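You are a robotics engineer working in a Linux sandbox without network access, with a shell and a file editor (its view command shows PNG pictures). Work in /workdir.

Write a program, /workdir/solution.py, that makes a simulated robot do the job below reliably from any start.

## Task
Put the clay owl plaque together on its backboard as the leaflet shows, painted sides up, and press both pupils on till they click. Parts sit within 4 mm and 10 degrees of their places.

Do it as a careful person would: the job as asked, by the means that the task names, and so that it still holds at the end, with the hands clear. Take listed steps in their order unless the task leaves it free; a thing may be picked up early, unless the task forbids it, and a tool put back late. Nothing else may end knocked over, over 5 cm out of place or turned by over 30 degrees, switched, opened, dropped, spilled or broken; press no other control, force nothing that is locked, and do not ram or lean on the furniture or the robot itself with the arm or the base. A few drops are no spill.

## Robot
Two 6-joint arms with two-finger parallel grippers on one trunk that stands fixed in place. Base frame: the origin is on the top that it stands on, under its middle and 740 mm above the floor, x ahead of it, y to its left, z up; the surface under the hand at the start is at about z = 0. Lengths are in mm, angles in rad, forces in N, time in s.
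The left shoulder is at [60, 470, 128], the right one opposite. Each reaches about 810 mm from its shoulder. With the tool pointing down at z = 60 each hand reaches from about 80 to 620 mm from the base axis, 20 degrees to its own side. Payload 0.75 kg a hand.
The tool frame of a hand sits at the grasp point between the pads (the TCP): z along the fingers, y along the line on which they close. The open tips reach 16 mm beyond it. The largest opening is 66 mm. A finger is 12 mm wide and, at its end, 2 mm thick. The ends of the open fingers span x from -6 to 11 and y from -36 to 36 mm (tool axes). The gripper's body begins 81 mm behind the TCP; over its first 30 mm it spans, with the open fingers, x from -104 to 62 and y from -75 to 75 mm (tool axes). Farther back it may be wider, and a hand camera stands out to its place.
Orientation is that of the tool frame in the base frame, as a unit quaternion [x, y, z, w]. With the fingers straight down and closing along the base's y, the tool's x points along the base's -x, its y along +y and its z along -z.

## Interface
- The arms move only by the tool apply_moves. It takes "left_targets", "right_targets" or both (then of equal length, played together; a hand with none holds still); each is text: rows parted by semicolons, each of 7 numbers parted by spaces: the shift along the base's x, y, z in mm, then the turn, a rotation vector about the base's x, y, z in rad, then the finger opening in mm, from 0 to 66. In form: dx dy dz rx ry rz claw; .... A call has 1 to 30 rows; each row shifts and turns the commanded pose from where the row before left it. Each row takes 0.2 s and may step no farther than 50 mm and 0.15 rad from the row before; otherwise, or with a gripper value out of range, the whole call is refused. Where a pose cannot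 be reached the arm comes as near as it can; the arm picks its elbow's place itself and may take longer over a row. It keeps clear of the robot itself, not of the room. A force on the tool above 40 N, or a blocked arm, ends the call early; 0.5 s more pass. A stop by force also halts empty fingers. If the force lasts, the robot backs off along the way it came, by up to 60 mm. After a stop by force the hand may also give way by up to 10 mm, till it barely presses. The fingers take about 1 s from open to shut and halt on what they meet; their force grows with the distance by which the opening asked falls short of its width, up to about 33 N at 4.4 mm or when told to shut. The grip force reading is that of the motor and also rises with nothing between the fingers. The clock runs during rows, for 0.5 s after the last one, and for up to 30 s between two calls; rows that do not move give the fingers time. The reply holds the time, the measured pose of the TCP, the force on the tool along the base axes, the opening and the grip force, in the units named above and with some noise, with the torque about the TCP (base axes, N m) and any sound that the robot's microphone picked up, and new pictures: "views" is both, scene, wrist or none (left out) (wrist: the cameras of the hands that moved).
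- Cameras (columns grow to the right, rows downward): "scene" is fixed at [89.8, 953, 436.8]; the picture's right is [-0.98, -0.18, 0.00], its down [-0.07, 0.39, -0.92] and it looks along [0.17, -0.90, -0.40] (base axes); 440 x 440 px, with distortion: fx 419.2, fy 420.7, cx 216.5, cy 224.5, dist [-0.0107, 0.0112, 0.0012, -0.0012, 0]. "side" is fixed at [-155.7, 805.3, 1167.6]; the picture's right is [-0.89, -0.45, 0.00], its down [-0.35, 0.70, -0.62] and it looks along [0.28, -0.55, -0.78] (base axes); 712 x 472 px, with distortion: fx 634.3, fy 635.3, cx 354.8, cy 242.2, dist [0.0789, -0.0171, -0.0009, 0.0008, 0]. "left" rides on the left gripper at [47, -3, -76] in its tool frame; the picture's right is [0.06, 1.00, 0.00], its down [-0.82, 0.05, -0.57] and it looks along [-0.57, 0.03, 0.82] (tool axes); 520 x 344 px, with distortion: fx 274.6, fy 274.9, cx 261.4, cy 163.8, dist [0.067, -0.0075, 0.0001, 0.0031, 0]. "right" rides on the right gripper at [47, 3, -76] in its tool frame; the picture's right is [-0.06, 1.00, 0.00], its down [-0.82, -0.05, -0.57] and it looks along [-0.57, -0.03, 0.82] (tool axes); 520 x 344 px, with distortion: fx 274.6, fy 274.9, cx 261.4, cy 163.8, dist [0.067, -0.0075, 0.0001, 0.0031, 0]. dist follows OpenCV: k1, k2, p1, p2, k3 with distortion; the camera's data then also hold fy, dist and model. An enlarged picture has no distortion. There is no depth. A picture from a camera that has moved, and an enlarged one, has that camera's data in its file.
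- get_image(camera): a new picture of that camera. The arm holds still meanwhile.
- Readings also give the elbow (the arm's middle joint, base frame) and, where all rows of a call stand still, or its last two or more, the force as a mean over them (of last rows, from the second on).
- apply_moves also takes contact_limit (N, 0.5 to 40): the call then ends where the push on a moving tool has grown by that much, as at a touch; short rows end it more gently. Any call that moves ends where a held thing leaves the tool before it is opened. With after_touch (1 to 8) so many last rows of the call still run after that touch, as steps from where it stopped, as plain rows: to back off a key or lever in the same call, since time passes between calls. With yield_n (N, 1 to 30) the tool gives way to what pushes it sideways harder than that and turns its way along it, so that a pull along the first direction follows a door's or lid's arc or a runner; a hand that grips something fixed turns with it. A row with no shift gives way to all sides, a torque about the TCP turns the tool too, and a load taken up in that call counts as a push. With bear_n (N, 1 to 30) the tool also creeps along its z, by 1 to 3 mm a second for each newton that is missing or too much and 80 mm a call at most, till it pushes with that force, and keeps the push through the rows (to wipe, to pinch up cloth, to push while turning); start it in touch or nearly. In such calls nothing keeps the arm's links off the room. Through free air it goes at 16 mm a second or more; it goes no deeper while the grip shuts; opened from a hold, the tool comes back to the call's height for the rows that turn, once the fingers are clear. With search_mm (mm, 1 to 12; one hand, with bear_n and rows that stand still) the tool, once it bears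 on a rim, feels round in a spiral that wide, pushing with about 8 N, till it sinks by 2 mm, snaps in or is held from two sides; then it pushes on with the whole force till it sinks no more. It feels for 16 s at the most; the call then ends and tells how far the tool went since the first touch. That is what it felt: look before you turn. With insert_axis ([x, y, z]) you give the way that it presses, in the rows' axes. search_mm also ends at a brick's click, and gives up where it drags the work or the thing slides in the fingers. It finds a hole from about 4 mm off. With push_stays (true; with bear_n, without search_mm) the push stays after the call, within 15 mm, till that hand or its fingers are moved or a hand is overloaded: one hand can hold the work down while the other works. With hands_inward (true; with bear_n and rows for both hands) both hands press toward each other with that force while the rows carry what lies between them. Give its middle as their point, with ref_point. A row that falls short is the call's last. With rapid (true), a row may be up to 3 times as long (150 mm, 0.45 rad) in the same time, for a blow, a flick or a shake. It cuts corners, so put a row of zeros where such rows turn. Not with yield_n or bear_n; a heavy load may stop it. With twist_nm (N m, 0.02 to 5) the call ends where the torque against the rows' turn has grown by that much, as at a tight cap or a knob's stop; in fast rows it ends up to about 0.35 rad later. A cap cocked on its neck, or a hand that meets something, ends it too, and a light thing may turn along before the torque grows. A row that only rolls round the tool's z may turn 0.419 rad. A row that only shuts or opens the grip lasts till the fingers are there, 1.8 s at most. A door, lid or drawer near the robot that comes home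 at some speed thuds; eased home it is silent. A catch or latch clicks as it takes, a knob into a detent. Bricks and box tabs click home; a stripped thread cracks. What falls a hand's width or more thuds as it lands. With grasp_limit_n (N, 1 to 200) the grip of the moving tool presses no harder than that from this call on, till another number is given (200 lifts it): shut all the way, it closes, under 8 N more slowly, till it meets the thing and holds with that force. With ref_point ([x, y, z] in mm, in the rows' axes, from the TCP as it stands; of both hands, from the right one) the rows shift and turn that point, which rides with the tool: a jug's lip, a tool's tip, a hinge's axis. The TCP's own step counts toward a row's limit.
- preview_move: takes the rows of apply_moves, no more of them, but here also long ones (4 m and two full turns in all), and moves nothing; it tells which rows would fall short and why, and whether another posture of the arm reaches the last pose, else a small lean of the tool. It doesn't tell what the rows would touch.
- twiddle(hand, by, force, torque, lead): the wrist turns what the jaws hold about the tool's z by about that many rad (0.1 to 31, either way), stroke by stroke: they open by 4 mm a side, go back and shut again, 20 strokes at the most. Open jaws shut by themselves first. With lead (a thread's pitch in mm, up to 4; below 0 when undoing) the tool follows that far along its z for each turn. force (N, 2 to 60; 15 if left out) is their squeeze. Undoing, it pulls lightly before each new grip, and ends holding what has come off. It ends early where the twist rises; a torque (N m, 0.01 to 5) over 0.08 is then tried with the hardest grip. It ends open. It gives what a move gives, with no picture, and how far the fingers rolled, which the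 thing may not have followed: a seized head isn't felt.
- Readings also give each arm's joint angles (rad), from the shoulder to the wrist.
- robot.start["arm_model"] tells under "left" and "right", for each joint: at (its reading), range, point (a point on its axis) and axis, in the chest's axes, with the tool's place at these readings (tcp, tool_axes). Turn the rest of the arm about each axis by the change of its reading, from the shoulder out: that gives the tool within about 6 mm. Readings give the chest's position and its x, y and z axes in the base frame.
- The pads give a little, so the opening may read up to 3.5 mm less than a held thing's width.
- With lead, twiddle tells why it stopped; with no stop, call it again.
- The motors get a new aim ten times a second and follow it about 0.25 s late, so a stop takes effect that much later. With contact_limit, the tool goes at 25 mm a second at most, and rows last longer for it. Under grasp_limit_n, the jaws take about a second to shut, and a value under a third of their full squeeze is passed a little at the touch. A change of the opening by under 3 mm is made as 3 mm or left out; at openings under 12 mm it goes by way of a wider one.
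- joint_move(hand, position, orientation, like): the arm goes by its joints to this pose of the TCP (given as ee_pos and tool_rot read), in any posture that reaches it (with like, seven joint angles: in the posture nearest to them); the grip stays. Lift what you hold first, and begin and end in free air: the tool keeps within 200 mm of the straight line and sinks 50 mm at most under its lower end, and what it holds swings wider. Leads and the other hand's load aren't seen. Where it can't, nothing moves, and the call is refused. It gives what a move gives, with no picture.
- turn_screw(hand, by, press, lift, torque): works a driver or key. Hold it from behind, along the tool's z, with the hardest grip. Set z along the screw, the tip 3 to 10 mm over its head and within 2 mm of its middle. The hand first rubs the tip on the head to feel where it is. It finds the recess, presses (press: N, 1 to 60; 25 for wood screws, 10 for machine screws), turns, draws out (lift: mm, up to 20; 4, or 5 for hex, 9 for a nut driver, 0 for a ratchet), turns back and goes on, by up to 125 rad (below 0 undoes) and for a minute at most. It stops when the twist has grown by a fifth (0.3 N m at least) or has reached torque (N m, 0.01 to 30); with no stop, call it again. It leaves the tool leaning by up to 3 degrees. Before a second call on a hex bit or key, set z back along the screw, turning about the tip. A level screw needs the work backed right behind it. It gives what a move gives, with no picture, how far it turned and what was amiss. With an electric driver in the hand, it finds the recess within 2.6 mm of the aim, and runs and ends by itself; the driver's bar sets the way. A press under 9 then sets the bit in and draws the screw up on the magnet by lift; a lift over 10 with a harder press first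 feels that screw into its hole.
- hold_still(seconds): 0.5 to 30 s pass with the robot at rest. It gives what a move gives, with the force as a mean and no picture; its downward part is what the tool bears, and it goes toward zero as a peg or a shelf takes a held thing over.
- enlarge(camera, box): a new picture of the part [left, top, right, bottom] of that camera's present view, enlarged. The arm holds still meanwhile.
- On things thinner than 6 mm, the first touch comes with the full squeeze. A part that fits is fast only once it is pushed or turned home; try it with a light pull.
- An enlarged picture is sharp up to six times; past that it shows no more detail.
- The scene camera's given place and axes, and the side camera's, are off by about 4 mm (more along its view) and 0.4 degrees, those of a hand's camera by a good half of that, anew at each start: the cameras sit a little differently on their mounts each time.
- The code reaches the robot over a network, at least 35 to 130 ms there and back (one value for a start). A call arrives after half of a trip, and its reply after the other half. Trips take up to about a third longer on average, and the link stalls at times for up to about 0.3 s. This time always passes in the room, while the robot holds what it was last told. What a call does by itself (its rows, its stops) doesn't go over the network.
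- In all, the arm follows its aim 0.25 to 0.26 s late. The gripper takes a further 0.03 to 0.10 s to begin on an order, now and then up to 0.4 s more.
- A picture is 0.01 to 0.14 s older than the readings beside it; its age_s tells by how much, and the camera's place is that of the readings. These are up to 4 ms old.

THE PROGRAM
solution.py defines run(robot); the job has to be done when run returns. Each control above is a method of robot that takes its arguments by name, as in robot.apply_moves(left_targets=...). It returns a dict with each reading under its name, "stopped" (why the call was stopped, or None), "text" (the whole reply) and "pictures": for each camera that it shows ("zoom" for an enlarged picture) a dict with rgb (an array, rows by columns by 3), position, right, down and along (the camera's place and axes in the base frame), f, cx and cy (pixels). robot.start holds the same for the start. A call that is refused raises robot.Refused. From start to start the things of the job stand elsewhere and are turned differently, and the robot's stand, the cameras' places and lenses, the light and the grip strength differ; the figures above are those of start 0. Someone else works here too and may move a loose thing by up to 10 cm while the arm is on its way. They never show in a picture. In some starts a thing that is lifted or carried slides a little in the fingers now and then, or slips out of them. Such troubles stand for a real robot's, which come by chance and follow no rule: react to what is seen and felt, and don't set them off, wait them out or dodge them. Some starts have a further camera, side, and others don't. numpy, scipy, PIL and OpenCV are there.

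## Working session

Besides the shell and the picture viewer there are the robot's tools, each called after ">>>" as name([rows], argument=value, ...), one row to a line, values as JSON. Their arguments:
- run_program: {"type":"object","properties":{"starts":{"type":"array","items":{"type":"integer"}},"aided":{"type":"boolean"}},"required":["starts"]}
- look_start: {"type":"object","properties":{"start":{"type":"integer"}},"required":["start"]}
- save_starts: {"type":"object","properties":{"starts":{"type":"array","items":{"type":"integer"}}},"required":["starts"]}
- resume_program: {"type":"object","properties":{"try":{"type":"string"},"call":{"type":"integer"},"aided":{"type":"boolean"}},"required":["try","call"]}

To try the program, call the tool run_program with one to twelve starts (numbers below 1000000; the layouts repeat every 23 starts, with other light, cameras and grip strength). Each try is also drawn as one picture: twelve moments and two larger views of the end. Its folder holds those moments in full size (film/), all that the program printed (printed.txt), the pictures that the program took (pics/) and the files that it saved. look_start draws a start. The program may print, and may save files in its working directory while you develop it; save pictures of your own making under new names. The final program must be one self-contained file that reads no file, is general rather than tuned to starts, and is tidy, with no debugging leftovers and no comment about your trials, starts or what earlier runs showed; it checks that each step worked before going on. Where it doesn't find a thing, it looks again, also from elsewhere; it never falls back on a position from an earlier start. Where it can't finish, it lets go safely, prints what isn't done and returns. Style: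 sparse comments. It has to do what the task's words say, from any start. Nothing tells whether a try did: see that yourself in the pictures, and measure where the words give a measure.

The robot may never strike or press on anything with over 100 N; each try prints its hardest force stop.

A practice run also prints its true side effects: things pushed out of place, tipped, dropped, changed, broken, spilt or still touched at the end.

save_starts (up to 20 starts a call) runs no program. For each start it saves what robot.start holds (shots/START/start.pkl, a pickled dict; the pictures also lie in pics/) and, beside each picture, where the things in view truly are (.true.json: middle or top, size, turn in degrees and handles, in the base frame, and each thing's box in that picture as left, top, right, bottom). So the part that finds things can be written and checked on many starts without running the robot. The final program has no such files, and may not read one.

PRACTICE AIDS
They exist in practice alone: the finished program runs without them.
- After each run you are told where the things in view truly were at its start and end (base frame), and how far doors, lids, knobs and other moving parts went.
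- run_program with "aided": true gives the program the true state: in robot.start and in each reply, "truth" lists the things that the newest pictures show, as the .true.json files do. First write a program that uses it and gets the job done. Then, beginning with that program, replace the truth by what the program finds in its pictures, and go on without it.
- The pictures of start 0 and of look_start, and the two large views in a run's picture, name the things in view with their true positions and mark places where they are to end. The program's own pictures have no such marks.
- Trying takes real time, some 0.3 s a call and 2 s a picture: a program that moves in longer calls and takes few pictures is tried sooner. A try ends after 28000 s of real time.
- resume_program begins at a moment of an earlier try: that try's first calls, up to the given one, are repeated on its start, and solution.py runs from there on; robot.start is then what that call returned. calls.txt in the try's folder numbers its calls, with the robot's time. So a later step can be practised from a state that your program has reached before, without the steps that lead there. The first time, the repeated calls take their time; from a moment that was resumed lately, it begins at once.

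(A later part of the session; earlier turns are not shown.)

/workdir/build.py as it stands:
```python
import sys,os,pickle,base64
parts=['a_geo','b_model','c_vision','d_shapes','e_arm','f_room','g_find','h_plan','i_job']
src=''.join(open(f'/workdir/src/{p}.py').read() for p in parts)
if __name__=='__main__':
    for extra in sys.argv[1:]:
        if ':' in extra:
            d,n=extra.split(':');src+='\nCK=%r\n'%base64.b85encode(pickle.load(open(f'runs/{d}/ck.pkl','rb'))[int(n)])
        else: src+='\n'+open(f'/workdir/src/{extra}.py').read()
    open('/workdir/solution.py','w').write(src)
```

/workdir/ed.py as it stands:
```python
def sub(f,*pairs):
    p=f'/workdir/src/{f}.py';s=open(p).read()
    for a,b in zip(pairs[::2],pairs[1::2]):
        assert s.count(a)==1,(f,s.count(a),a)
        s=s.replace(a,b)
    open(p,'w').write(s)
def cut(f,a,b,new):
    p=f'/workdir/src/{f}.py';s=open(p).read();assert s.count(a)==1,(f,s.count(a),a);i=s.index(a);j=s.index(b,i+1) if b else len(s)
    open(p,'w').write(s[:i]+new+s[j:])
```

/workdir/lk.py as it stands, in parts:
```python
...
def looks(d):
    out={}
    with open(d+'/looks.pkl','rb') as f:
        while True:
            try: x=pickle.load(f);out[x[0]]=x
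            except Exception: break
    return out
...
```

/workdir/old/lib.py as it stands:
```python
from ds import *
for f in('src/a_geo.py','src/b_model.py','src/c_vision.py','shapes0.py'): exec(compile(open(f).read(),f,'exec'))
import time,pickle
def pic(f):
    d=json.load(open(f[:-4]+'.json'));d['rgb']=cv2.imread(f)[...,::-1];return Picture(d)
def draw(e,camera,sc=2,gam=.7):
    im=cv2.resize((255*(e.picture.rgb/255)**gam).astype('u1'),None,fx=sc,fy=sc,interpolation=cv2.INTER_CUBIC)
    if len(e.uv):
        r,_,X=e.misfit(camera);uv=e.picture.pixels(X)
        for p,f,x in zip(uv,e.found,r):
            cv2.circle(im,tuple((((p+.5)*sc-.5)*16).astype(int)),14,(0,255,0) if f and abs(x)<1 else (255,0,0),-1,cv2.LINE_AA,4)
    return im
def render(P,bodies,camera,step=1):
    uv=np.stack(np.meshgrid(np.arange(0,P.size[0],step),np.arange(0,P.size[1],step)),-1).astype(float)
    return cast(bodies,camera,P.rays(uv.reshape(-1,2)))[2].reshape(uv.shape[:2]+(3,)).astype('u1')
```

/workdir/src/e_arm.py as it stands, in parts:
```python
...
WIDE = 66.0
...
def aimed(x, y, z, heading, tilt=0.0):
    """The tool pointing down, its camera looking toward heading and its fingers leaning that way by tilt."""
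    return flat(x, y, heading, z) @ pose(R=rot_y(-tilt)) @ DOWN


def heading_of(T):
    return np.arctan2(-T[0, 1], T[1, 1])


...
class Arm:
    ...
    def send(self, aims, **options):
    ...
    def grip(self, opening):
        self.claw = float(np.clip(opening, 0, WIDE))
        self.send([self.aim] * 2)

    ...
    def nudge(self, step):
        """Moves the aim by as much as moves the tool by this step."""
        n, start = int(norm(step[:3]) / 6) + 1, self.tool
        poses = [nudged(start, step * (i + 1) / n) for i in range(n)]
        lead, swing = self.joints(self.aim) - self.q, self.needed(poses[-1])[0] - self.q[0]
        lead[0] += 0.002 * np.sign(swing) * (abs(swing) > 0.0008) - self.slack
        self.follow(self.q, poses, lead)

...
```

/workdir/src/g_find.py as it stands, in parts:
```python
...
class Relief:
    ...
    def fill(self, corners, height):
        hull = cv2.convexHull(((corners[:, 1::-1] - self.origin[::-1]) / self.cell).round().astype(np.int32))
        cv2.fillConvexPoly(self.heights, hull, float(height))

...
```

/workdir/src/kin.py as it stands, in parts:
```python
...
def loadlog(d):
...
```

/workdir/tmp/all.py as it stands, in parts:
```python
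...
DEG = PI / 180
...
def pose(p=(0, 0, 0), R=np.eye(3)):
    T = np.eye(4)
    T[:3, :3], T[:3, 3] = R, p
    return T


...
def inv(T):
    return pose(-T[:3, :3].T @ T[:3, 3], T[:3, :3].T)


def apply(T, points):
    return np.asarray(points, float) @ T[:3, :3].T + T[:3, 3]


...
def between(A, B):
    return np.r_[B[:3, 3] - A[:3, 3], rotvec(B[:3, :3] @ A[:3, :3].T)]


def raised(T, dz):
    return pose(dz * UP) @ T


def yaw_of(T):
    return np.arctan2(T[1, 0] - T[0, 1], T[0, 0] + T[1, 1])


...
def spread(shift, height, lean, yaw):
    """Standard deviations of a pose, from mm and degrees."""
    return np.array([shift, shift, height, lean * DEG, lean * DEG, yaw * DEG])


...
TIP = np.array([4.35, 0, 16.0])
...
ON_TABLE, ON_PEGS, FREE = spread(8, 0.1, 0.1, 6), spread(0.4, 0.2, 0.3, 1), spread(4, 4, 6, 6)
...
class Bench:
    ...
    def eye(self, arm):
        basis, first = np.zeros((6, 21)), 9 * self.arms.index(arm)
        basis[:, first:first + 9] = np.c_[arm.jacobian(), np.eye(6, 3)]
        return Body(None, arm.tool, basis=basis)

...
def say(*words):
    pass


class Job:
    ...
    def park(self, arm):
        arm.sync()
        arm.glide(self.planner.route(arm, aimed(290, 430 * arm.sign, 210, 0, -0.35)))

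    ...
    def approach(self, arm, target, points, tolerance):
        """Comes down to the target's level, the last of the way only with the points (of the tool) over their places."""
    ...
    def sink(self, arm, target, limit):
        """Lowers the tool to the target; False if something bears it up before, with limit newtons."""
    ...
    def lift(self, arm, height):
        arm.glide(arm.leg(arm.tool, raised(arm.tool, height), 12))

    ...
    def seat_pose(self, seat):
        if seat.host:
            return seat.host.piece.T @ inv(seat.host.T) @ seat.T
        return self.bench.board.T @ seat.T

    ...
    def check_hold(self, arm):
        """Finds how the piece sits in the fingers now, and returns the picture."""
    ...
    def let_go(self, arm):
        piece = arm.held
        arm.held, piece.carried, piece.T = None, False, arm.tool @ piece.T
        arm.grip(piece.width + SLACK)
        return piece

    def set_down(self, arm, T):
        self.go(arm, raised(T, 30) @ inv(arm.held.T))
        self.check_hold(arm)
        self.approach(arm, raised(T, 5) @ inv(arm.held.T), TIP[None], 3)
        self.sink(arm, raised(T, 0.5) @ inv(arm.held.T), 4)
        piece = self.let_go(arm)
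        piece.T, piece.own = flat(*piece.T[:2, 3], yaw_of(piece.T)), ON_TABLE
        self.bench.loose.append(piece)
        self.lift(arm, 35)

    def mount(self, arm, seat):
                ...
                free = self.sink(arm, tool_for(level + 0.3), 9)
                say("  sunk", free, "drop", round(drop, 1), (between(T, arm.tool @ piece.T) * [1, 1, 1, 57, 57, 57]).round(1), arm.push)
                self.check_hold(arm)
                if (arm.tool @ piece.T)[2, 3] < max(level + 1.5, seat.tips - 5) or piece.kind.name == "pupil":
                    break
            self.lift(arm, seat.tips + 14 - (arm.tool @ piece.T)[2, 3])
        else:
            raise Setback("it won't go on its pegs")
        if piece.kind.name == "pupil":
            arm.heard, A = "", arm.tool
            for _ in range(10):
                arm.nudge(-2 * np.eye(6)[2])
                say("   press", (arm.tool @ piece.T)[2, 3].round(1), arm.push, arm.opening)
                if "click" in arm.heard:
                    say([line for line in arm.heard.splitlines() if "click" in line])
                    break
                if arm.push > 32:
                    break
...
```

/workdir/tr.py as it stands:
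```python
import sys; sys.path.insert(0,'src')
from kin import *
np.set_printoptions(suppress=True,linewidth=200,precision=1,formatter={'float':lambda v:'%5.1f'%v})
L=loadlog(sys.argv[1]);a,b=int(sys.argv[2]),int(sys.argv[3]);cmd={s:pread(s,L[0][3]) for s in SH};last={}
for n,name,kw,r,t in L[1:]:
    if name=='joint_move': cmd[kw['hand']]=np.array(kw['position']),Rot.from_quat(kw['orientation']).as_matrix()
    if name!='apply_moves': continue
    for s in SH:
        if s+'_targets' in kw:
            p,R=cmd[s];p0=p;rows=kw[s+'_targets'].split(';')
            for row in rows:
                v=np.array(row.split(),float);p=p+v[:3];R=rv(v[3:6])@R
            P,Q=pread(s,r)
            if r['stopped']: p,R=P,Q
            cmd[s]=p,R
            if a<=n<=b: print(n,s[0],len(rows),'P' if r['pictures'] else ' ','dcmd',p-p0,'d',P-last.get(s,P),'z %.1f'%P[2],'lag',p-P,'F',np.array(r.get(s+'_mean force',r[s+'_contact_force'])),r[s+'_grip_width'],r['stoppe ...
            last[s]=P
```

```bash
cd /workdir; grep -v "look [lr] \[\]" runs/017_start11/say.txt | sed -n '/== seat 14/,$p' | cut -c1-150 | grep -v "found\|approach" | awk 'NR<=14 || /seat|press|click|SETBACK|sunk|pupil/' | head -90
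```

```text
140 == seat 14 beak t 208.7
140 beak 0.1 right tilt 0 open 36.0 
151   gripped 15.0 of 16 miss [ 0.3 -0.1 -0. ]
153   hold [-0.2 -0.1  0.1 -0.8  0.1 -0.5] 75 1.0
156   hold [-0.  -0.   0.1  0.1  0.6  0.2] 81 0.98
158   hold [ 0.1  0.1 -0.1 -0.2 -0.1 -0.1] 78 1.0
164   sunk False drop 0.0 [ 0.8  1.   8.2  0.5 -0.2  0.1] 18.42
165   hold [-0.  -0.  -0.1  0.4 -0.2  0.1] 82 0.91
168   hold [-0.1 -0.   0.1 -0.1 -0.1 -0.1] 79 0.96
173   sunk False drop 0.0 [ 1.   1.   8.1  0.5 -0.1 -0.1] 16.06
174   hold [ 0.   0.1 -0.  -0.2  0.2 -0. ] 79 0.95
177   hold [ 0.1  0.  -0.2 -0.1  0.1 -0.1] 80 0.99
184   sunk False drop 0.0 [ 0.4  0.7  8.   0.3 -0.2 -0.1] 14.42
185   hold [ 0.  -0.  -0.   0.3 -0.  -0. ] 82 0.91
204   sunk False drop 0.0 [ 1.6  1.2  8.5  0.7 -0.3  0.1] 13.73
206   SETBACK it won't go on its pegs
217   sunk False drop 0.0 [ 0.2  1.1  8.   0.5 -0.2 -0.2] 16.74
225   sunk False drop 0.0 [-0.2  0.4  8.7  0.2 -0.3 -0.1] 14.95
238   sunk False drop 0.0 [ 2.   2.7  7.9  0.7 -0.2 -0.2] 17.56
248   sunk False drop 0.0 [ 0.7  1.3  8.2  0.3 -0.2  0.1] 14.36
250   SETBACK it won't go on its pegs
289   sunk False drop 0.0 [ 1.   1.1  8.2  0.2 -0.1 -0.2] 17.71
298   sunk False drop 0.0 [ 0.1  0.4  8.   0.4 -0.3 -0.1] 12.06
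307   sunk False drop 0.0 [ 0.1  0.3  8.6  0.1 -0.1  0.1] 10.33
322   sunk False drop 0.0 [ 1.8  2.5  8.1  0.7 -0.7 -0. ] 18.11
324   SETBACK it won't go on its pegs
336   sunk False drop 0.0 [ 1.4  1.9  8.   0.2 -0.2  0.1] 16.14
346   sunk False drop 0.0 [ 1.9  1.8  8.   0.9 -0.5 -0.3] 18.47
355   sunk False drop 0.0 [ 1.3  2.1  8.1  0.7 -0.6  0. ] 17.13
370   sunk False drop 0.0 [ 1.2  1.6  8.2  0.6 -0.5  0.2] 9.58
372   SETBACK it won't go on its pegs
409   sunk False drop 0.0 [ 1.   1.6  8.   0.3 -0.4 -0.2] 10.07
416   sunk False drop 0.0 [ 0.8  0.2  8.1  0.3 -0.2  0. ] 14.73
431   sunk False drop 0.0 [ 2.8  3.7  7.7  0.7 -0.6  0.2] 15.77
441   sunk False drop 0.0 [ 2.   0.7  8.1  0.7 -0.7  0.1] 16.28
443   SETBACK it won't go on its pegs
463   sunk True drop 0.0 [-1.4  0.7 -0.5 -0.   0.3  0.4] 7.93
468   seated [-1.2  0.2 -2.7  1.2 -1.6  0.8] 60 0.73
468 == seat 15 eye ring t 208.7
501   sunk False drop 0.0 [ 2.3  1.4 16.8  0.7 -0.6 -0. ] 16.73
513   sunk True drop 0.3 [-0.7 -0.2  0.8 -0.2 -0.4  0. ] 5.53
518   seated [-0.4  0.2  0.2  0.2 -0.2  0. ] 78 0.85
518 == seat 16 eye ring t 208.7
552   sunk True drop 0.0 [ 0.6  0.4  0.6  0.1 -0.3  0.1] 7.65
557   seated [-0.  -0.1 -0.6  0.  -0.4  0.1] 81 0.8
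557 == seat 17 pupil t 208.7
557 pupil 0.0 right tilt 0 open 37.0 
586   sunk False drop 0.0 [ 0.7  0.5  1.   0.4 -0.4 -0.1] 15.67
588    press 44.4 18.28 15.6
589    press 44.4 19.89 15.6
590    press 44.0 21.37 15.6
591    press 42.9 22.26 15.6
592    press 42.9 23.8 15.6
593    press 42.9 26.41 15.6
594    press 42.9 27.17 15.6
595    press 43.0 29.18 15.6
596    press 43.2 28.75 15.6
597    press 43.2 33.52 15.6
602   seated [ 0.6  0.2  0.7 -0.3  0.3 -0.1] 55 0.93
602 == seat 18 pupil t 208.7
602 pupil 0.4 right tilt 10 open 37.0 
630   sunk False drop 0.0 [ 0.6  0.6  0.9  0.1 -0.1  0.5] 8.86
632    press 44.2 9.42 15.9
633    press 44.2 12.46 15.9
634    press 44.1 14.55 15.9
635    press 43.7 18.37 15.9
636    press 43.4 19.33 15.9
637    press 42.9 20.58 15.9
638    press 42.9 21.57 15.9
639    press 42.8 24.11 15.9
640    press 42.8 26.8 15.9
641    press 42.7 28.73 15.6
646   seated [0.4 0.6 0.9 0.1 0.5 0.2] 53 1.0
```

```bash
cd /workdir && grep -v "look [lr] \[\]" runs/017_start3/say.txt | sed -n '/== seat 14/,$p' | cut -c1-150 | grep -v "found\|approach\|look" | head -30
```

```text
105 == seat 14 beak t 159.7
105 beak 4.3 left tilt -30 open 36.0 
117   gripped 15.1 of 16 miss [-0.7 -0.4  0.4]
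119   hold [-0.6  0.2 -0.1  1.2 -0.2 -2. ] 51 1.0
122   hold [-0.1 -0.  -0.  -0.   0.2  0. ] 49 1.0
124   hold [-0.1  0.   0.1  0.1 -0.2 -0.1] 42 1.0
131   sunk False drop 0.0 [ 2.6 -1.4  8.6 -0.8 -1.4 -0.2] 13.9
132   hold [ 0.1 -0.  -0.3  0.1 -0.2 -0.2] 49 1.0
135   hold [-0.1  0.   0.2 -0.  -0.1 -0. ] 48 1.0
140   sunk False drop 0.0 [ 2.1 -0.9  9.  -0.3 -0.8 -0.4] 11.97
141   hold [ 0.1 -0.  -0.2  0.1 -0.1  0. ] 49 1.0
144   hold [-0.1  0.   0.1 -0.  -0.2 -0.1] 46 1.0
154   sunk False drop 0.0 [ 2.3 -1.6  8.5 -0.6 -1.  -0.1] 12.28
155   hold [ 0.1  0.  -0.2  0.1 -0.1 -0.1] 49 1.0
158   hold [-0.  -0.   0.1 -0.  -0.   0. ] 39 1.0
163   SETBACK it won't go on its pegs
167   hold [-0.   0.   0.   0.1 -0.1 -0.1] 41 1.0
170   hold [ 0.1 -0.  -0.2 -0.1  0.1  0.1] 48 1.0
176   sunk False drop 0.0 [ 3.1 -1.3  8.8 -0.9 -1.4 -0.2] 15.94
177   hold [ 0.   0.1 -0.   0.2 -0.4 -0.3] 47 0.98
180   hold [-0.1  0.   0.1 -0.  -0.2 -0. ] 46 1.0
188   sunk False drop 0.0 [ 3.  -1.8  8.8 -0.7 -0.9 -0. ] 12.05
189   hold [ 0.   0.  -0.2  0.  -0.2 -0.1] 48 1.0
192   hold [-0.1 -0.   0.2 -0.  -0.1  0. ] 49 1.0
198   sunk False drop 0.0 [ 2.3 -2.2  8.5 -0.8 -1.1 -0.5] 14.08
199   hold [ 0.1  0.  -0.2  0.1 -0.  -0. ] 49 1.0
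202   hold [-0.1 -0.   0.1  0.1 -0.1 -0. ] 41 1.0
209   sunk False drop 0.0 [ 3.2 -2.5  8.7 -0.6 -1.3 -0.1] 13.07
210   hold [ 0.1  0.  -0.1 -0.   0.  -0. ] 45 1.0
211   SETBACK it won't go on its pegs
```

```bash
cd /workdir && python3 - <<'EOF'
from lk import *
import re
L=loadlog('runs/017_start11');keys=collections.Counter(k for l in L for k in l[3])
print({k:v for k,v in keys.items() if v<600})
odd=collections.Counter()
for n,name,kw,r,t in L:
    for line in r['text'].splitlines():
        if not re.match(r'(time|left_|right_|chest|(left|right) joints allow)',line): 
            k=re.sub(r'-?[\d.]+','#',line)[:110];odd[k]+=1
            if odd[k]<3: print(n,line[:200])
K=looks('runs/017_start11')
for n,look in K.items():
    S={s[0]:s for s in look[5] if s[3]=='mounted'}
    if 'beak' in S: T=inv(S['face'][1])@S['beak'][1];print(n,T[:3,3],round(yaw_of(T)/DEG,1),S['beak'][4],round(S['beak'][5],2),end=' | ')
EOF
python3 tr.py runs/017_start11 583 599
```

```text
{'arm_model': 1, "left joints allow a turn about the tool's z of": 65, "right joints allow a turn about the tool's z of": 579, 'stops so far': 580, 'stopped in row 1 (left hand)': 1}
68 stops so far: 1, the hardest at 40 N
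68 stopped in row 1 (left hand): the force on the tool passed its limit at 40 N (the readings are from after the stop); the commanded pose is now the measured one
69 stops so far: 1, the hardest at 40 N
468 [ -0.2 -18.2   7.3] 0.8 60 0.73 | 470 [ -0.2 -18.2   7.3] 0.8 0 0.0 | 472 [ -0.2 -18.2   7.3] 0.8 0 0.0 | 484 [ -0.2 -18.2   7.3] 0.8 0 0.0 | 486 [ -0.2 -18.3   7.3] 0.8 0 0.0 | 488 [ -0.2 -18.3   7.3] 0.8 0 0.0 | 493 [ -0.2 -18.3   7.3] 0.8 0 0.0 | 502 [ -0.2 -18.3   7.3] 0.8 0 0.0 | 505 [ -0.2 -18.3   7.3] 0.8 0 0.0 | 514 [ -0.4 -18.2   7.5] 0.9 0 0.0 | 518 [  0.1 -17.9   7.5] 1.8 0 0.0 | 520 [  0.1 -17.9   7.5] 1.8 0 0.0 | 522 [  0.1 -17.9   7.5] 1.8 0 0.0 | 531 [  0.1 -17.9   7.5] 1.8 0 0.0 | 533 [ -0.3 -18.6   7.4] 0.9 33 1.0 | 535 [ -0.4 -18.5   7.4] 0.6 38 1.0 | 542 [ -0.4 -18.6   7.4] 0.3 35 1.0 | 553 [ -0.4 -18.3   7.6] 0.3 61 0.74 | 557 [ -0.5 -18.9   7.5] 0.1 25 1.0 | 559 [ -0.5 -18.9   7.5] 0.1 0 0.0 | 561 [ -0.5 -18.9   7.5] 0.1 0 0.0 | 574 [ -0.5 -18.9   7.5] 0.1 0 0.0 | 576 [ -0.4 -19.3   7.5] 0.6 27 1.0 | 578 [ -0.3 -19.3   7.5] 0.9 35 0.94 | 587 [ -0.1 -19.2   7.5] 1.5 40 0.97 | 602 [ -0.  -19.2   7.5] 1.9 27 1.0 | 604 [ -0.  -19.2   7.5] 1.9 0 0.0 | 606 [ -0.  -19.2   7.5] 1.9 0 0.0 | 617 [ -0.  -19.2   7.5] 1.9 0 0.0 | 619 [  0.2 -18.7   7.7] 2.1 42 0.83 | 621 [  0.2 -18.7   7.8] 2.3 39 0.77 | 631 [  0.3 -18.5   7.9] 2.7 59 0.71 | 646 [  0.2 -18.7   7.8] 2.6 27 1.0 | 583 r 3   dcmd [ -0.2   0.2  -3.4] d [  0.0  -0.4  -2.6] z 61.5 lag [ -2.0   0.1   1.7] F [  4.6   4.6   9.5] 15.6 
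584 r 3   dcmd [ -0.1   0.1  -1.5] d [  0.3   0.5  -0.1] z 61.4 lag [ -2.4  -0.3   0.3] F [  7.0   7.3  12.8] 15.6 
585 r 3   dcmd [  0.1  -0.1  -1.5] d [  0.1   0.0   0.1] z 61.5 lag [ -2.4  -0.4  -1.3] F [  0.8   0.2  11.7] 15.6 
586 r 3   dcmd [ -0.2   0.1  -1.5] d [  0.2   0.1  -0.1] z 61.4 lag [ -2.8  -0.3  -2.7] F [  4.9   5.0  15.7] 15.6 
587 r 1 P dcmd [  0.0   0.0   0.0] d [  0.0   0.0   0.0] z 61.4 lag [ -2.8  -0.3  -2.7] F [  4.7   4.8  15.9] 15.6 
588 r 3   dcmd [  0.1  -0.1  -2.0] d [ -0.1   0.0  -0.1] z 61.3 lag [ -2.6  -0.4  -4.6] F [  7.0   7.7  18.3] 15.6 
589 r 3   dcmd [  0.1  -0.1  -2.0] d [  0.1   0.0   0.0] z 61.3 lag [ -2.6  -0.5  -6.6] F [  5.2   6.2  19.9] 15.6 
590 r 3   dcmd [  0.0  -0.1  -2.0] d [  0.0   0.1  -0.3] z 61.0 lag [ -2.6  -0.7  -8.3] F [  3.9   5.0  21.4] 15.6 
591 r 3   dcmd [ -0.3   0.2  -2.0] d [  0.1   0.2  -1.2] z 59.8 lag [ -3.0  -0.7  -9.1] F [  2.6   3.3  22.3] 15.6 
592 r 3   dcmd [  0.0  -0.1  -2.0] d [  0.0   0.0   0.0] z 59.8 lag [ -3.0  -0.7 -11.0] F [  2.0   2.5  23.8] 15.6 
593 r 3   dcmd [ -0.2   0.1  -2.0] d [  0.0   0.0   0.0] z 59.8 lag [ -3.2  -0.6 -13.0] F [  1.8   2.3  26.4] 15.6 
594 r 3   dcmd [ -0.0  -0.0  -2.0] d [  0.0   0.1   0.0] z 59.8 lag [ -3.3  -0.7 -15.0] F [  0.8   1.3  27.2] 15.6 
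595 r 3   dcmd [  0.4  -0.4  -2.0] d [  0.1   0.0   0.1] z 59.9 lag [ -3.0  -1.1 -17.1] F [ -0.5  -0.3  29.2] 15.6 
596 r 3   dcmd [ -0.3   0.2  -2.0] d [  0.4   0.5   0.2] z 60.1 lag [ -3.7  -1.5 -19.3] F [ -1.3  -1.3  28.8] 15.6 
597 r 3   dcmd [  0.2  -0.3  -2.0] d [  0.0   0.1   0.0] z 60.1 lag [ -3.5  -1.8 -21.3] F [ -0.5   0.1  33.5] 15.6 
598 r 5   dcmd [  2.0   2.1  26.8] d [  0.1   0.0   0.0] z 60.1 lag [ -1.6   0.2   5.5] F [-11.1 -13.1   2.9] 15.6 
599 r 2   dcmd [  0.0   0.0   0.0] d [  0.2   0.6   0.0] z 60.1 lag [ -1.8  -0.4   5.5] F [-11.5 -13.0   1.5] 21.9 
```

```bash
cd /workdir && python3 - <<'EOF'
from lk import *
L=loadlog('runs/017_start11');print(L[591][3]['text'])
EOF
python3 lk.py runs/017_start11 pupil 3.5 578 587 602 621 631 646
```

```text
time: 918.7
left_ee_pos: [289.2, 429.9, 214.2]
left_tool_rot: [-0.001, 0.987, -0.017, -0.161]
left_contact_force: [0.7, 0.3, -0.2]
left_mean force: [0.01, 0.28, -0.38]
left_ft_torque: [-0.01, -0.01, 0.03]
left_grip_width: 66.0
left_grasp_force: 0.2
left_joint angles: [0.113, -0.208, 0.0, 1.881, 0.072, 1.787, 0.12]
left_elbow: [56.1, 470.0, 434.1]
right_ee_pos: [391.9, -78.6, 59.8]
right_tool_rot: [0.399, 0.917, -0.006, 0.018]
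right_contact_force: [2.7, 3.6, 23.1]
right_mean force: [2.64, 3.31, 22.26]
right_ft_torque: [-0.32, 0.48, 0.03]
right_grip_width: 15.6
right_grasp_force: 31.1
right_joint angles: [0.881, 0.623, 0.0, 1.208, -0.038, 1.312, 1.714]
right_elbow: [202.0, -297.0, 337.0]
right joints allow a turn about the tool's z of: [1.222, -4.712]
chest position: [-0.1, 0.0, 128.2]
chest axes: [[1.0, 0.0, 0.0003], [0.0, 1.0, -0.0001], [-0.0003, 0.0001, 1.0]]
stops so far: 1, the hardest at 40 N
```

View /workdir/tmp/a.png

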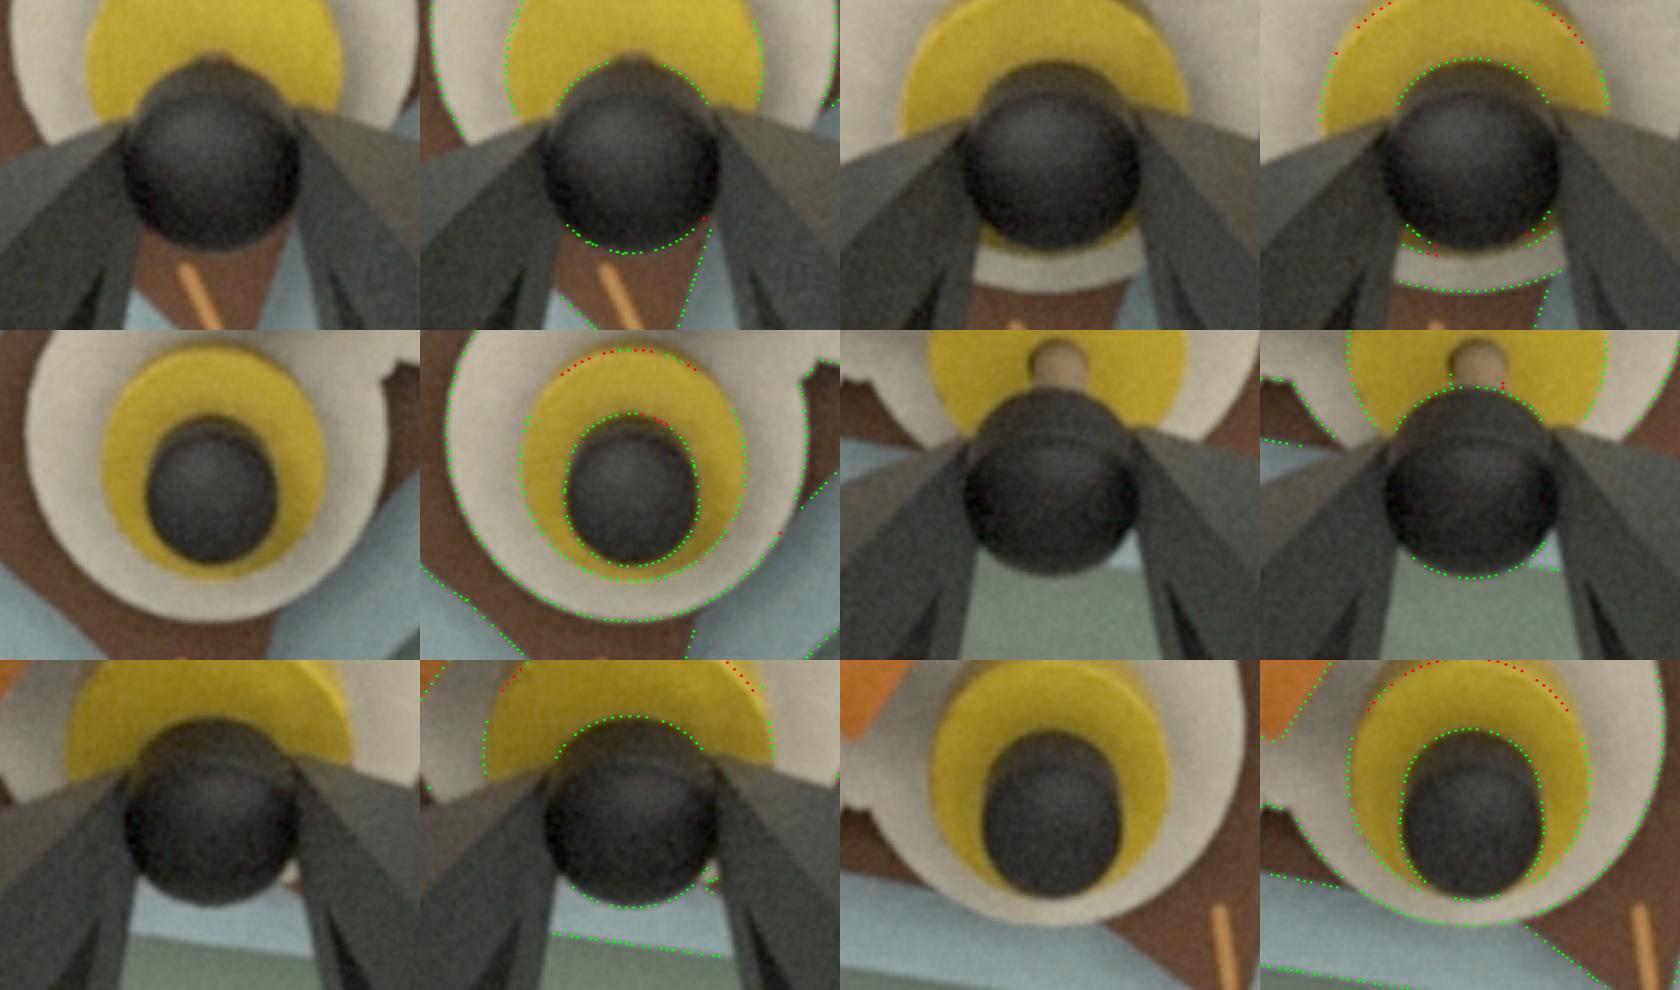

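```bash
cd /workdir && cat > src/x2.py <<'EOF'
import re
def odd(arm):
    t=[l for l in arm.heard.splitlines() if not re.match(r'(time|left_|right_|chest|(left|right) joints allow|stops so)',l)];arm.heard=''
    return t
_let=Job.let_go
def let(s,arm):
    s.check_hold(arm);say(odd(arm));return _let(s,arm)
Job.let_go=let
def resumed(J):
    for seat in J.seats[17:]:
        J.fill(seat);arm=J.active;p=seat.piece
        tool=aimed(*p.T[:2,3],0,heading_of(arm.tool));tool=pose(apply(p.T,(0,0,12.5))-apply(tool,TIP))@tool
        arm.grip(0);J.approach(arm,raised(tool,3),TIP[None],1);J.look(arm)
        try:
            for i in range(16):
                arm.nudge(-2.5*np.eye(6)[2]);say('  dome',between(tool,arm.tool)[:3].round(1),arm.push,arm.opening,odd(arm))
                if arm.push>34: break
        except Halted as e: say(e)
        J.lift(arm,25);J.lift(arm,10);arm.grip(WIDE);p.own=spread(1,3,1,1);J.look(arm,4);say('now',between(J.seat_pose(seat),p.T)[:3].round(1),between(J.seats[J.seats.index(seat)-2].piece.T,p.T)[:3].round(1));p.own=ON_PEGS
    J.park(J.active)
EOF
python3 build.py dev x2 017_start11:557; sed -n '555,559p' runs/017_start11/calls.txt | cut -c1-100
```

```text
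555 867.8 s apply_moves
556 869.2 s apply_moves
557 870.1 s apply_moves
558 873.5 s apply_moves
559 874.4 s apply_moves
```

>>> resume_program(try="017_start11", call=557)

```text
start 11: the program ran to its end; ended at 1069 s after 145 calls; force stops 1, the hardest at 40 N; side effects: none; picture: runs/018_start11/film.png
truly, at the start (base frame, mm): plaque backboard middle [307.0, -56.0, 26.0], turned -88.0 degrees; long breast piece middle [278.0, 97.0, 5.0], turned -90.0 degrees; medium breast piece middle [416.0, 98.0, 5.0], turned -86.0 degrees; short breast piece middle [347.0, -237.0, 5.0], turned -87.0 degrees; long left wing middle [116.0, 284.0, 5.0], turned 45.0 degrees; medium left wing middle [138.0, 110.0, 5.0], turned 36.0 degrees; short left wing middle [244.0, 175.0, 5.0], turned -2.0 degrees; long right wing middle [170.0, -232.0, 5.0], turned -120.0 degrees; medium right wing middle [215.0, -447.0, 5.0], turned -178.0 degrees; short right wing middle [198.0, -342.0, 5.0], turned 62.0 degrees; owl head middle [555.0, 296.0, 5.0], turned 173.0 degrees; owl face middle [457.0, -326.0, 10.0], turned -89.0 degrees; owl beak middle [500.0, -239.0, 7.0], turned 2.0 degrees; eye ring middle [402.0, -424.0, 5.0], turned -143.0 degrees; eye ring middle [591.0, -383.0, 5.0], turned 103.0 degrees; clay branch middle [319.0, 251.0, 10.0], turned -176.0 degrees
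truly, at the end (base frame, mm): plaque backboard middle [304.0, -56.0, 26.0], turned -89.0 degrees; long breast piece middle [278.0, 97.0, 5.0], turned -90.0 degrees; medium breast piece middle [416.0, 98.0, 5.0], turned -86.0 degrees; short breast piece middle [347.0, -237.0, 5.0], turned -87.0 degrees; long left wing middle [116.0, 284.0, 5.0], turned 45.0 degrees; medium left wing middle [138.0, 110.0, 5.0], turned 36.0 degrees; short left wing middle [244.0, 175.0, 5.0], turned -2.0 degrees; long right wing middle [170.0, -232.0, 5.0], turned -120.0 degrees; medium right wing middle [215.0, -447.0, 5.0], turned -178.0 degrees; short right wing middle [198.0, -342.0, 5.0], turned 62.0 degrees; owl head middle [389.0, -54.0, 19.0], turned -89.0 degrees; owl face middle [380.0, -54.0, 34.0], turned -88.0 degrees; owl beak middle [365.0, -54.0, 41.0], turned -88.0 degrees; eye ring middle [384.0, -78.0, 39.0], turned 130.0 degrees; eye ring middle [383.0, -30.0, 39.0], turned 138.0 degrees; clay branch middle [319.0, 251.0, 10.0], turned -176.0 degrees
```

```bash
cd /workdir && grep -v "look [lr] \[\]" runs/018_start11/say.txt | cut -c1-150 | grep -v "found\|approach\|look" | head -100; grep -i -c "click" runs/018_start11/calls.txt; ls runs/018_start11 | head -20
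```

```text
0 == seat 17 pupil t []
0 pupil 0.0 right tilt 0 open 37.0 
13   gripped 15.6 of 17 miss [-0.2  0.1 -0.4]
15   hold [-0.2 -0.2  0.3 -0.2  0.1  0. ] 42 0.98
17   hold [-0.1  0.   0.3  0.1 -0.3  0. ] 37 1.0
19   hold [-0.  -0.   0.  -0.1  0.  -0. ] 36 0.97
29   sunk False drop 0.0 [ 0.9  0.4  1.   0.4 -0.9 -0.1] 16.79
30   hold [ 0.2  0.  -0.4 -0.3  0.3  0. ] 28 0.93
31    press 44.4 17.79 15.6
32    press 44.4 18.96 15.6
33    press 44.3 21.63 15.6
34    press 43.8 22.21 15.6
35    press 43.3 23.47 15.6
36    press 43.0 25.16 15.6
37    press 43.0 26.68 15.6
38    press 43.0 29.75 15.6
39    press 43.0 30.98 15.6
40    press 43.0 33.72 15.6
42   hold [-0.1  0.  -1.5  0.5  0.6  0.1] 31 1.0
42 []
46   seated [ 0.6 -0.1  0.9 -0.5  0.  -0. ] 54 0.85
53   dome [2.4 1.8 4.2] 4.47 0.0 []
54   dome [2.2 1.7 1.8] 5.67 0.0 []
55   dome [2.2 1.9 1.2] 6.84 0.0 []
56   dome [2.8 2.4 0.2] 13.54 0.0 []
57   dome [2.9 2.5 0. ] 14.49 0.0 []
58   dome [ 4.2  3.8 -0.4] 14.39 0.0 []
59   dome [ 5.2  4.7 -1.1] 14.07 0.0 []
60   dome [ 5.1  4.8 -6.2] 16.01 0.0 []
61   dome [ 5.3  4.9 -9.9] 12.8 0.0 []
62   dome [  5.6   5.  -10.1] 12.34 0.0 []
63   dome [  5.7   4.6 -12. ] 12.76 0.0 []
64   dome [  5.7   4.5 -12.4] 17.89 0.0 []
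65   dome [  5.7   4.5 -12.4] 17.43 0.0 []
66   dome [  5.7   4.5 -12.4] 20.64 0.0 []
67   dome [  5.7   4.4 -12.4] 24.06 0.0 []
68   dome [  5.7   4.5 -12.4] 25.72 0.0 []
72 now [ 0.6 -0.2  0.9] [ 0.6 -0.2 10.7]
72 == seat 18 pupil t []
72 pupil 0.4 right tilt 10 open 37.0 
85   gripped 15.9 of 17 miss [ 0.2 -0.4 -0.6]
87   hold [ 0.2 -0.2 -1.   0.   0.7 -0. ] 39 1.0
89   hold [ 0.1  0.  -0.1  0.1  0.7 -0.1] 38 1.0
91   hold [ 0.  -0.  -0.   0.   0.4 -0.1] 37 1.0
100   sunk False drop 0.0 [ 0.4  0.3  1.2 -0.1 -0.2  0.3] 10.71
101   hold [ 0.1 -0.  -0.2  0.3  0.4 -0.1] 37 0.97
102    press 44.3 15.38 15.9
103    press 44.3 17.09 15.9
104    press 44.1 19.19 15.9
105    press 44.0 19.52 15.9
106    press 43.8 20.59 15.9
107    press 43.2 21.29 15.9
108    press 43.1 22.64 15.9
109    press 43.0 24.41 15.9
110    press 43.0 23.41 15.9
111    press 43.0 28.22 15.9
113   hold [ 0.1  0.  -1.1 -0.1  1.2 -0.2] 35 1.0
113 []
117   seated [0.4 0.2 1.1 0.3 0.2 0.1] 52 1.0
125   dome [1.2 0.1 2.1] 2.02 0.0 []
126   dome [ 1.2 -0.2  1.1] 3.74 0.0 []
127   dome [ 1.3 -0.1  1.1] 6.05 0.0 []
128   dome [ 1.4 -0.1  1.1] 7.47 0.0 []
129   dome [ 1.4 -0.1  1.2] 8.74 0.0 []
130   dome [ 1.5 -0.1  1.2] 10.55 0.0 []
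131   dome [ 1.6 -0.1  1.1] 11.69 0.0 []
132   dome [ 1.6 -0.1  1.1] 13.47 0.0 []
133   dome [1.9 0.2 0.8] 14.01 0.0 []
134   dome [2.  0.3 0.6] 15.4 0.0 []
135   dome [2.2 0.6 0.4] 15.76 0.0 []
136   dome [2.1 0.5 0.5] 18.41 0.0 []
137   dome [2.1 0.5 0.4] 20.48 0.0 []
138   dome [2.1 0.6 0.5] 21.78 0.0 []
139   dome [2.1 0.6 0.5] 23.21 0.0 []
140   dome [2.2 0.6 0.4] 24.77 0.0 []
144 now [ 0.5 -0.1  0.3] [ 0.3  0.1 10.7]
0
calls.txt
ck.pkl
film
film.png
log.pkl
looks.pkl
pics
printed.txt
say.txt
solution.py
```

```bash
cd /workdir && python3 - <<'EOF'
from ed import *
cut('i_job','''        if piece.kind.name == "pupil":
            arm.heard''',"        self.let_go(arm)\n        piece.T, piece.own = T, spread","")
EOF
cat > src/x2.py <<'EOF'
import re
def odd(arm):
    t=[l for l in arm.heard.splitlines() if not re.match(r'(time|left_|right_|chest|(left|right) joints allow|stops so)',l)];arm.heard=''
    return t
def resumed(J):
    for seat in J.seats[17:]:
        J.fill(seat);arm=J.active;p=seat.piece
        tool=aimed(*p.T[:2,3],0,heading_of(arm.tool));tool=pose(apply(p.T,(0,0,12.1))-apply(tool,TIP))@tool
        arm.grip(7);arm.grip(7);J.approach(arm,raised(tool,3),TIP[None],1);J.look(arm);odd(arm)
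        try:
            J.sink(arm,raised(tool,-3),4)
            for i in range(22):
                miss=between(arm.tool,tool)[:2]
                arm.nudge(np.r_[0.5*miss,-3,0,0,0]);say('  dome',between(tool,arm.tool)[:3].round(1),arm.reply['right_mean force'],arm.opening,odd(arm))
                if arm.push>35: break
            arm.send([arm.aim]*10,bear_n=30);say('  bear',between(tool,arm.tool)[:3].round(1),arm.reply['right_mean force'],arm.opening,odd(arm))
        except Halted as e: say(e,odd(arm))
        arm.aim,arm.synced=arm.reading,False
        J.lift(arm,25);J.lift(arm,10);arm.grip(WIDE);p.own=spread(1,3,1,1);J.look(arm,4);say('now',between(J.seat_pose(seat),p.T)[:3].round(1),between(J.seats[J.seats.index(seat)-2].piece.T,p.T)[:3].round(1));p.own=ON_PEGS
    J.park(J.active)
EOF
python3 build.py dev x2 017_start11:557
```

```text
(no output)
```

>>> resume_program(try="017_start11", call=557)

```text
start 11: the program ran to its end; ended at 1072 s after 130 calls; force stops 0; side effects: none; picture: runs/019_start11/film.png
truly, at the start (base frame, mm): plaque backboard middle [307.0, -56.0, 26.0], turned -88.0 degrees; long breast piece middle [278.0, 97.0, 5.0], turned -90.0 degrees; medium breast piece middle [416.0, 98.0, 5.0], turned -86.0 degrees; short breast piece middle [347.0, -237.0, 5.0], turned -87.0 degrees; long left wing middle [116.0, 284.0, 5.0], turned 45.0 degrees; medium left wing middle [138.0, 110.0, 5.0], turned 36.0 degrees; short left wing middle [244.0, 175.0, 5.0], turned -2.0 degrees; long right wing middle [170.0, -232.0, 5.0], turned -120.0 degrees; medium right wing middle [215.0, -447.0, 5.0], turned -178.0 degrees; short right wing middle [198.0, -342.0, 5.0], turned 62.0 degrees; owl head middle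 [555.0, 296.0, 5.0], turned 173.0 degrees; owl face middle [457.0, -326.0, 10.0], turned -89.0 degrees; owl beak middle [500.0, -239.0, 7.0], turned 2.0 degrees; eye ring middle [402.0, -424.0, 5.0], turned -143.0 degrees; eye ring middle [591.0, -383.0, 5.0], turned 103.0 degrees; clay branch middle [319.0, 251.0, 10.0], turned -176.0 degrees
truly, at the end (base frame, mm): plaque backboard middle [316.0, -48.0, 26.0], turned -84.0 degrees; long breast piece middle [278.0, 97.0, 5.0], turned -90.0 degrees; medium breast piece middle [416.0, 98.0, 5.0], turned -86.0 degrees; short breast piece middle [347.0, -237.0, 5.0], turned -87.0 degrees; long left wing middle [116.0, 284.0, 5.0], turned 45.0 degrees; medium left wing middle [138.0, 110.0, 5.0], turned 36.0 degrees; short left wing middle [244.0, 175.0, 5.0], turned -2.0 degrees; long right wing middle [170.0, -232.0, 5.0], turned -120.0 degrees; medium right wing middle [215.0, -447.0, 5.0], turned -178.0 degrees; short right wing middle [198.0, -342.0, 5.0], turned 62.0 degrees; owl head middle [400.0, -39.0, 19.0], turned -85.0 degrees; owl face middle [391.0, -40.0, 34.0], turned -84.0 degrees; owl beak middle [376.0, -42.0, 41.0], turned -83.0 degrees; eye ring middle [397.0, -63.0, 39.0], turned 135.0 degrees; eye ring middle [392.0, -16.0, 39.0], turned 141.0 degrees; clay branch middle [319.0, 251.0, 10.0], turned -176.0 degrees
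```

```bash
cd /workdir && grep -v "look [lr] \[\]" runs/019_start11/say.txt | cut -c1-230 | grep -v "found\|approach\|look\|hold" | head -70
```

```text
0 == seat 17 pupil t []
0 pupil 0.0 right tilt 0 open 37.0 
14   gripped 15.6 of 17 miss [0.3 1.2 1.3]
25   sunk False drop 0.0 [ 0.6  0.8  5.1 -0.1 -0.3 -0.2] 10.42
30   seated [ 0.4  0.   0.7 -0.4 -0.1  0.1] 51 0.94
41   dome [0.2 0.4 1. ] [5.09, 4.09, 17.13] 8.3 []
42   dome [0.3 0.5 1.1] [5.98, 6.24, 21.21] 8.5 []
43   dome [0.5 0.3 0.4] [3.83, 4.31, 22.75] 8.7 ['heard: snap']
44   dome [0.4 0.1 0.3] [4.79, 4.71, 24.28] 8.5 []
45   dome [0.5 0.2 0.4] [3.95, 3.23, 27.71] 8.7 []
46   dome [0.7 0.4 0.4] [3.22, 3.54, 31.25] 9.2 []
47   dome [0.8 0.6 0.4] [2.36, 2.14, 34.39] 9.4 []
48   dome [0.7 0.5 0.4] [3.36, 3.31, 37.07] 9.4 []
49   bear [0.7 0.5 0.4] [1.72, 0.61, 35.83] 9.2 []
53 now [ 0.4 -0.   0.7] [ 0.5  0.1 10.6]
53 == seat 18 pupil t []
53 pupil 0.4 right tilt 10 open 37.0 
70   gripped 15.9 of 17 miss [-0.7 -0.   0.6]
74   lost sight of medium breast piece 0
74   SETBACK the backboard isn't where it was
79   board [320. -40.] 0.98 [-0.  -0.  -0.3  1.5  0.6  0.1 -1.4 -1.9 -1.4]
81   board [320. -39.] 0.97 [-0.1 -0.  -0.3  1.4  0.6  0.  -0.9 -2.3 -1.8]
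89   sunk True drop 0.0 [ 0.5 -0.1  0.9 -0.5 -0.   0.4] 7.61
94   seated [ 0.7  0.8  1.2 -0.2  0.3  0.2] 55 1.0
102   dome [0.2 0.  0.3] [1.57, 0.59, 11.11] 8.1 []
103   dome [0.3 0.1 0.1] [11.54, 16.0, 17.81] 8.1 []
104   dome [0.3 0.2 0. ] [11.02, 14.69, 19.84] 8.1 []
105   dome [0.3 0.2 0. ] [9.6, 13.81, 21.61] 8.1 []
106   dome [ 0.4  0.2 -0.1] [8.57, 11.78, 23.82] 8.1 []
107   dome [ 0.3  0.1 -0. ] [8.42, 11.57, 24.67] 8.1 []
108   dome [ 0.4  0.3 -0.1] [6.97, 9.93, 27.07] 8.1 []
109   dome [ 0.5  0.8 -1.1] [4.14, 6.74, 26.54] 8.1 ['heard: snap']
110   dome [ 1.5  2.1 -0.8] [15.65, 21.6, 7.52] 8.1 []
111   dome [ 1.2  1.7 -0.2] [17.59, 24.6, 6.45] 8.1 []
112   dome [ 1.2  1.7 -0.3] [17.22, 24.42, 7.39] 8.1 []
113   dome [ 0.8  1.3 -0.1] [17.23, 24.47, 8.08] 8.1 []
114   dome [ 0.7  1.2 -0.1] [17.12, 25.01, 6.18] 8.1 []
115   dome [ 0.   0.4 -0.2] [17.33, 24.94, 6.55] 8.1 []
116   dome [-0.2  0.  -0.2] [16.73, 24.63, 7.8] 8.1 []
117   dome [-0.3  0.  -0.2] [15.12, 22.18, 9.51] 8.1 []
118   dome [-0.2  0.  -0.2] [9.74, 14.06, 8.71] 8.1 []
119   dome [-0.2  0.  -0.3] [12.12, 17.62, 13.27] 8.1 []
120   dome [-0.2 -0.1 -0.3] [13.22, 18.19, 13.72] 8.1 []
121   dome [-0.2 -0.1 -0.3] [9.88, 12.98, 16.44] 8.1 []
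122   dome [-0.1 -0.  -0.3] [8.11, 11.98, 18.55] 8.1 []
123   dome [ 0.   0.1 -0.3] [6.35, 10.05, 20.46] 8.1 []
124   bear [  6.1   7.8 -11.3] [3.06, 5.43, 26.98] 8.5 []
128 now [0.6 0.6 1.2] [ 0.5  1.2 11.7]
```

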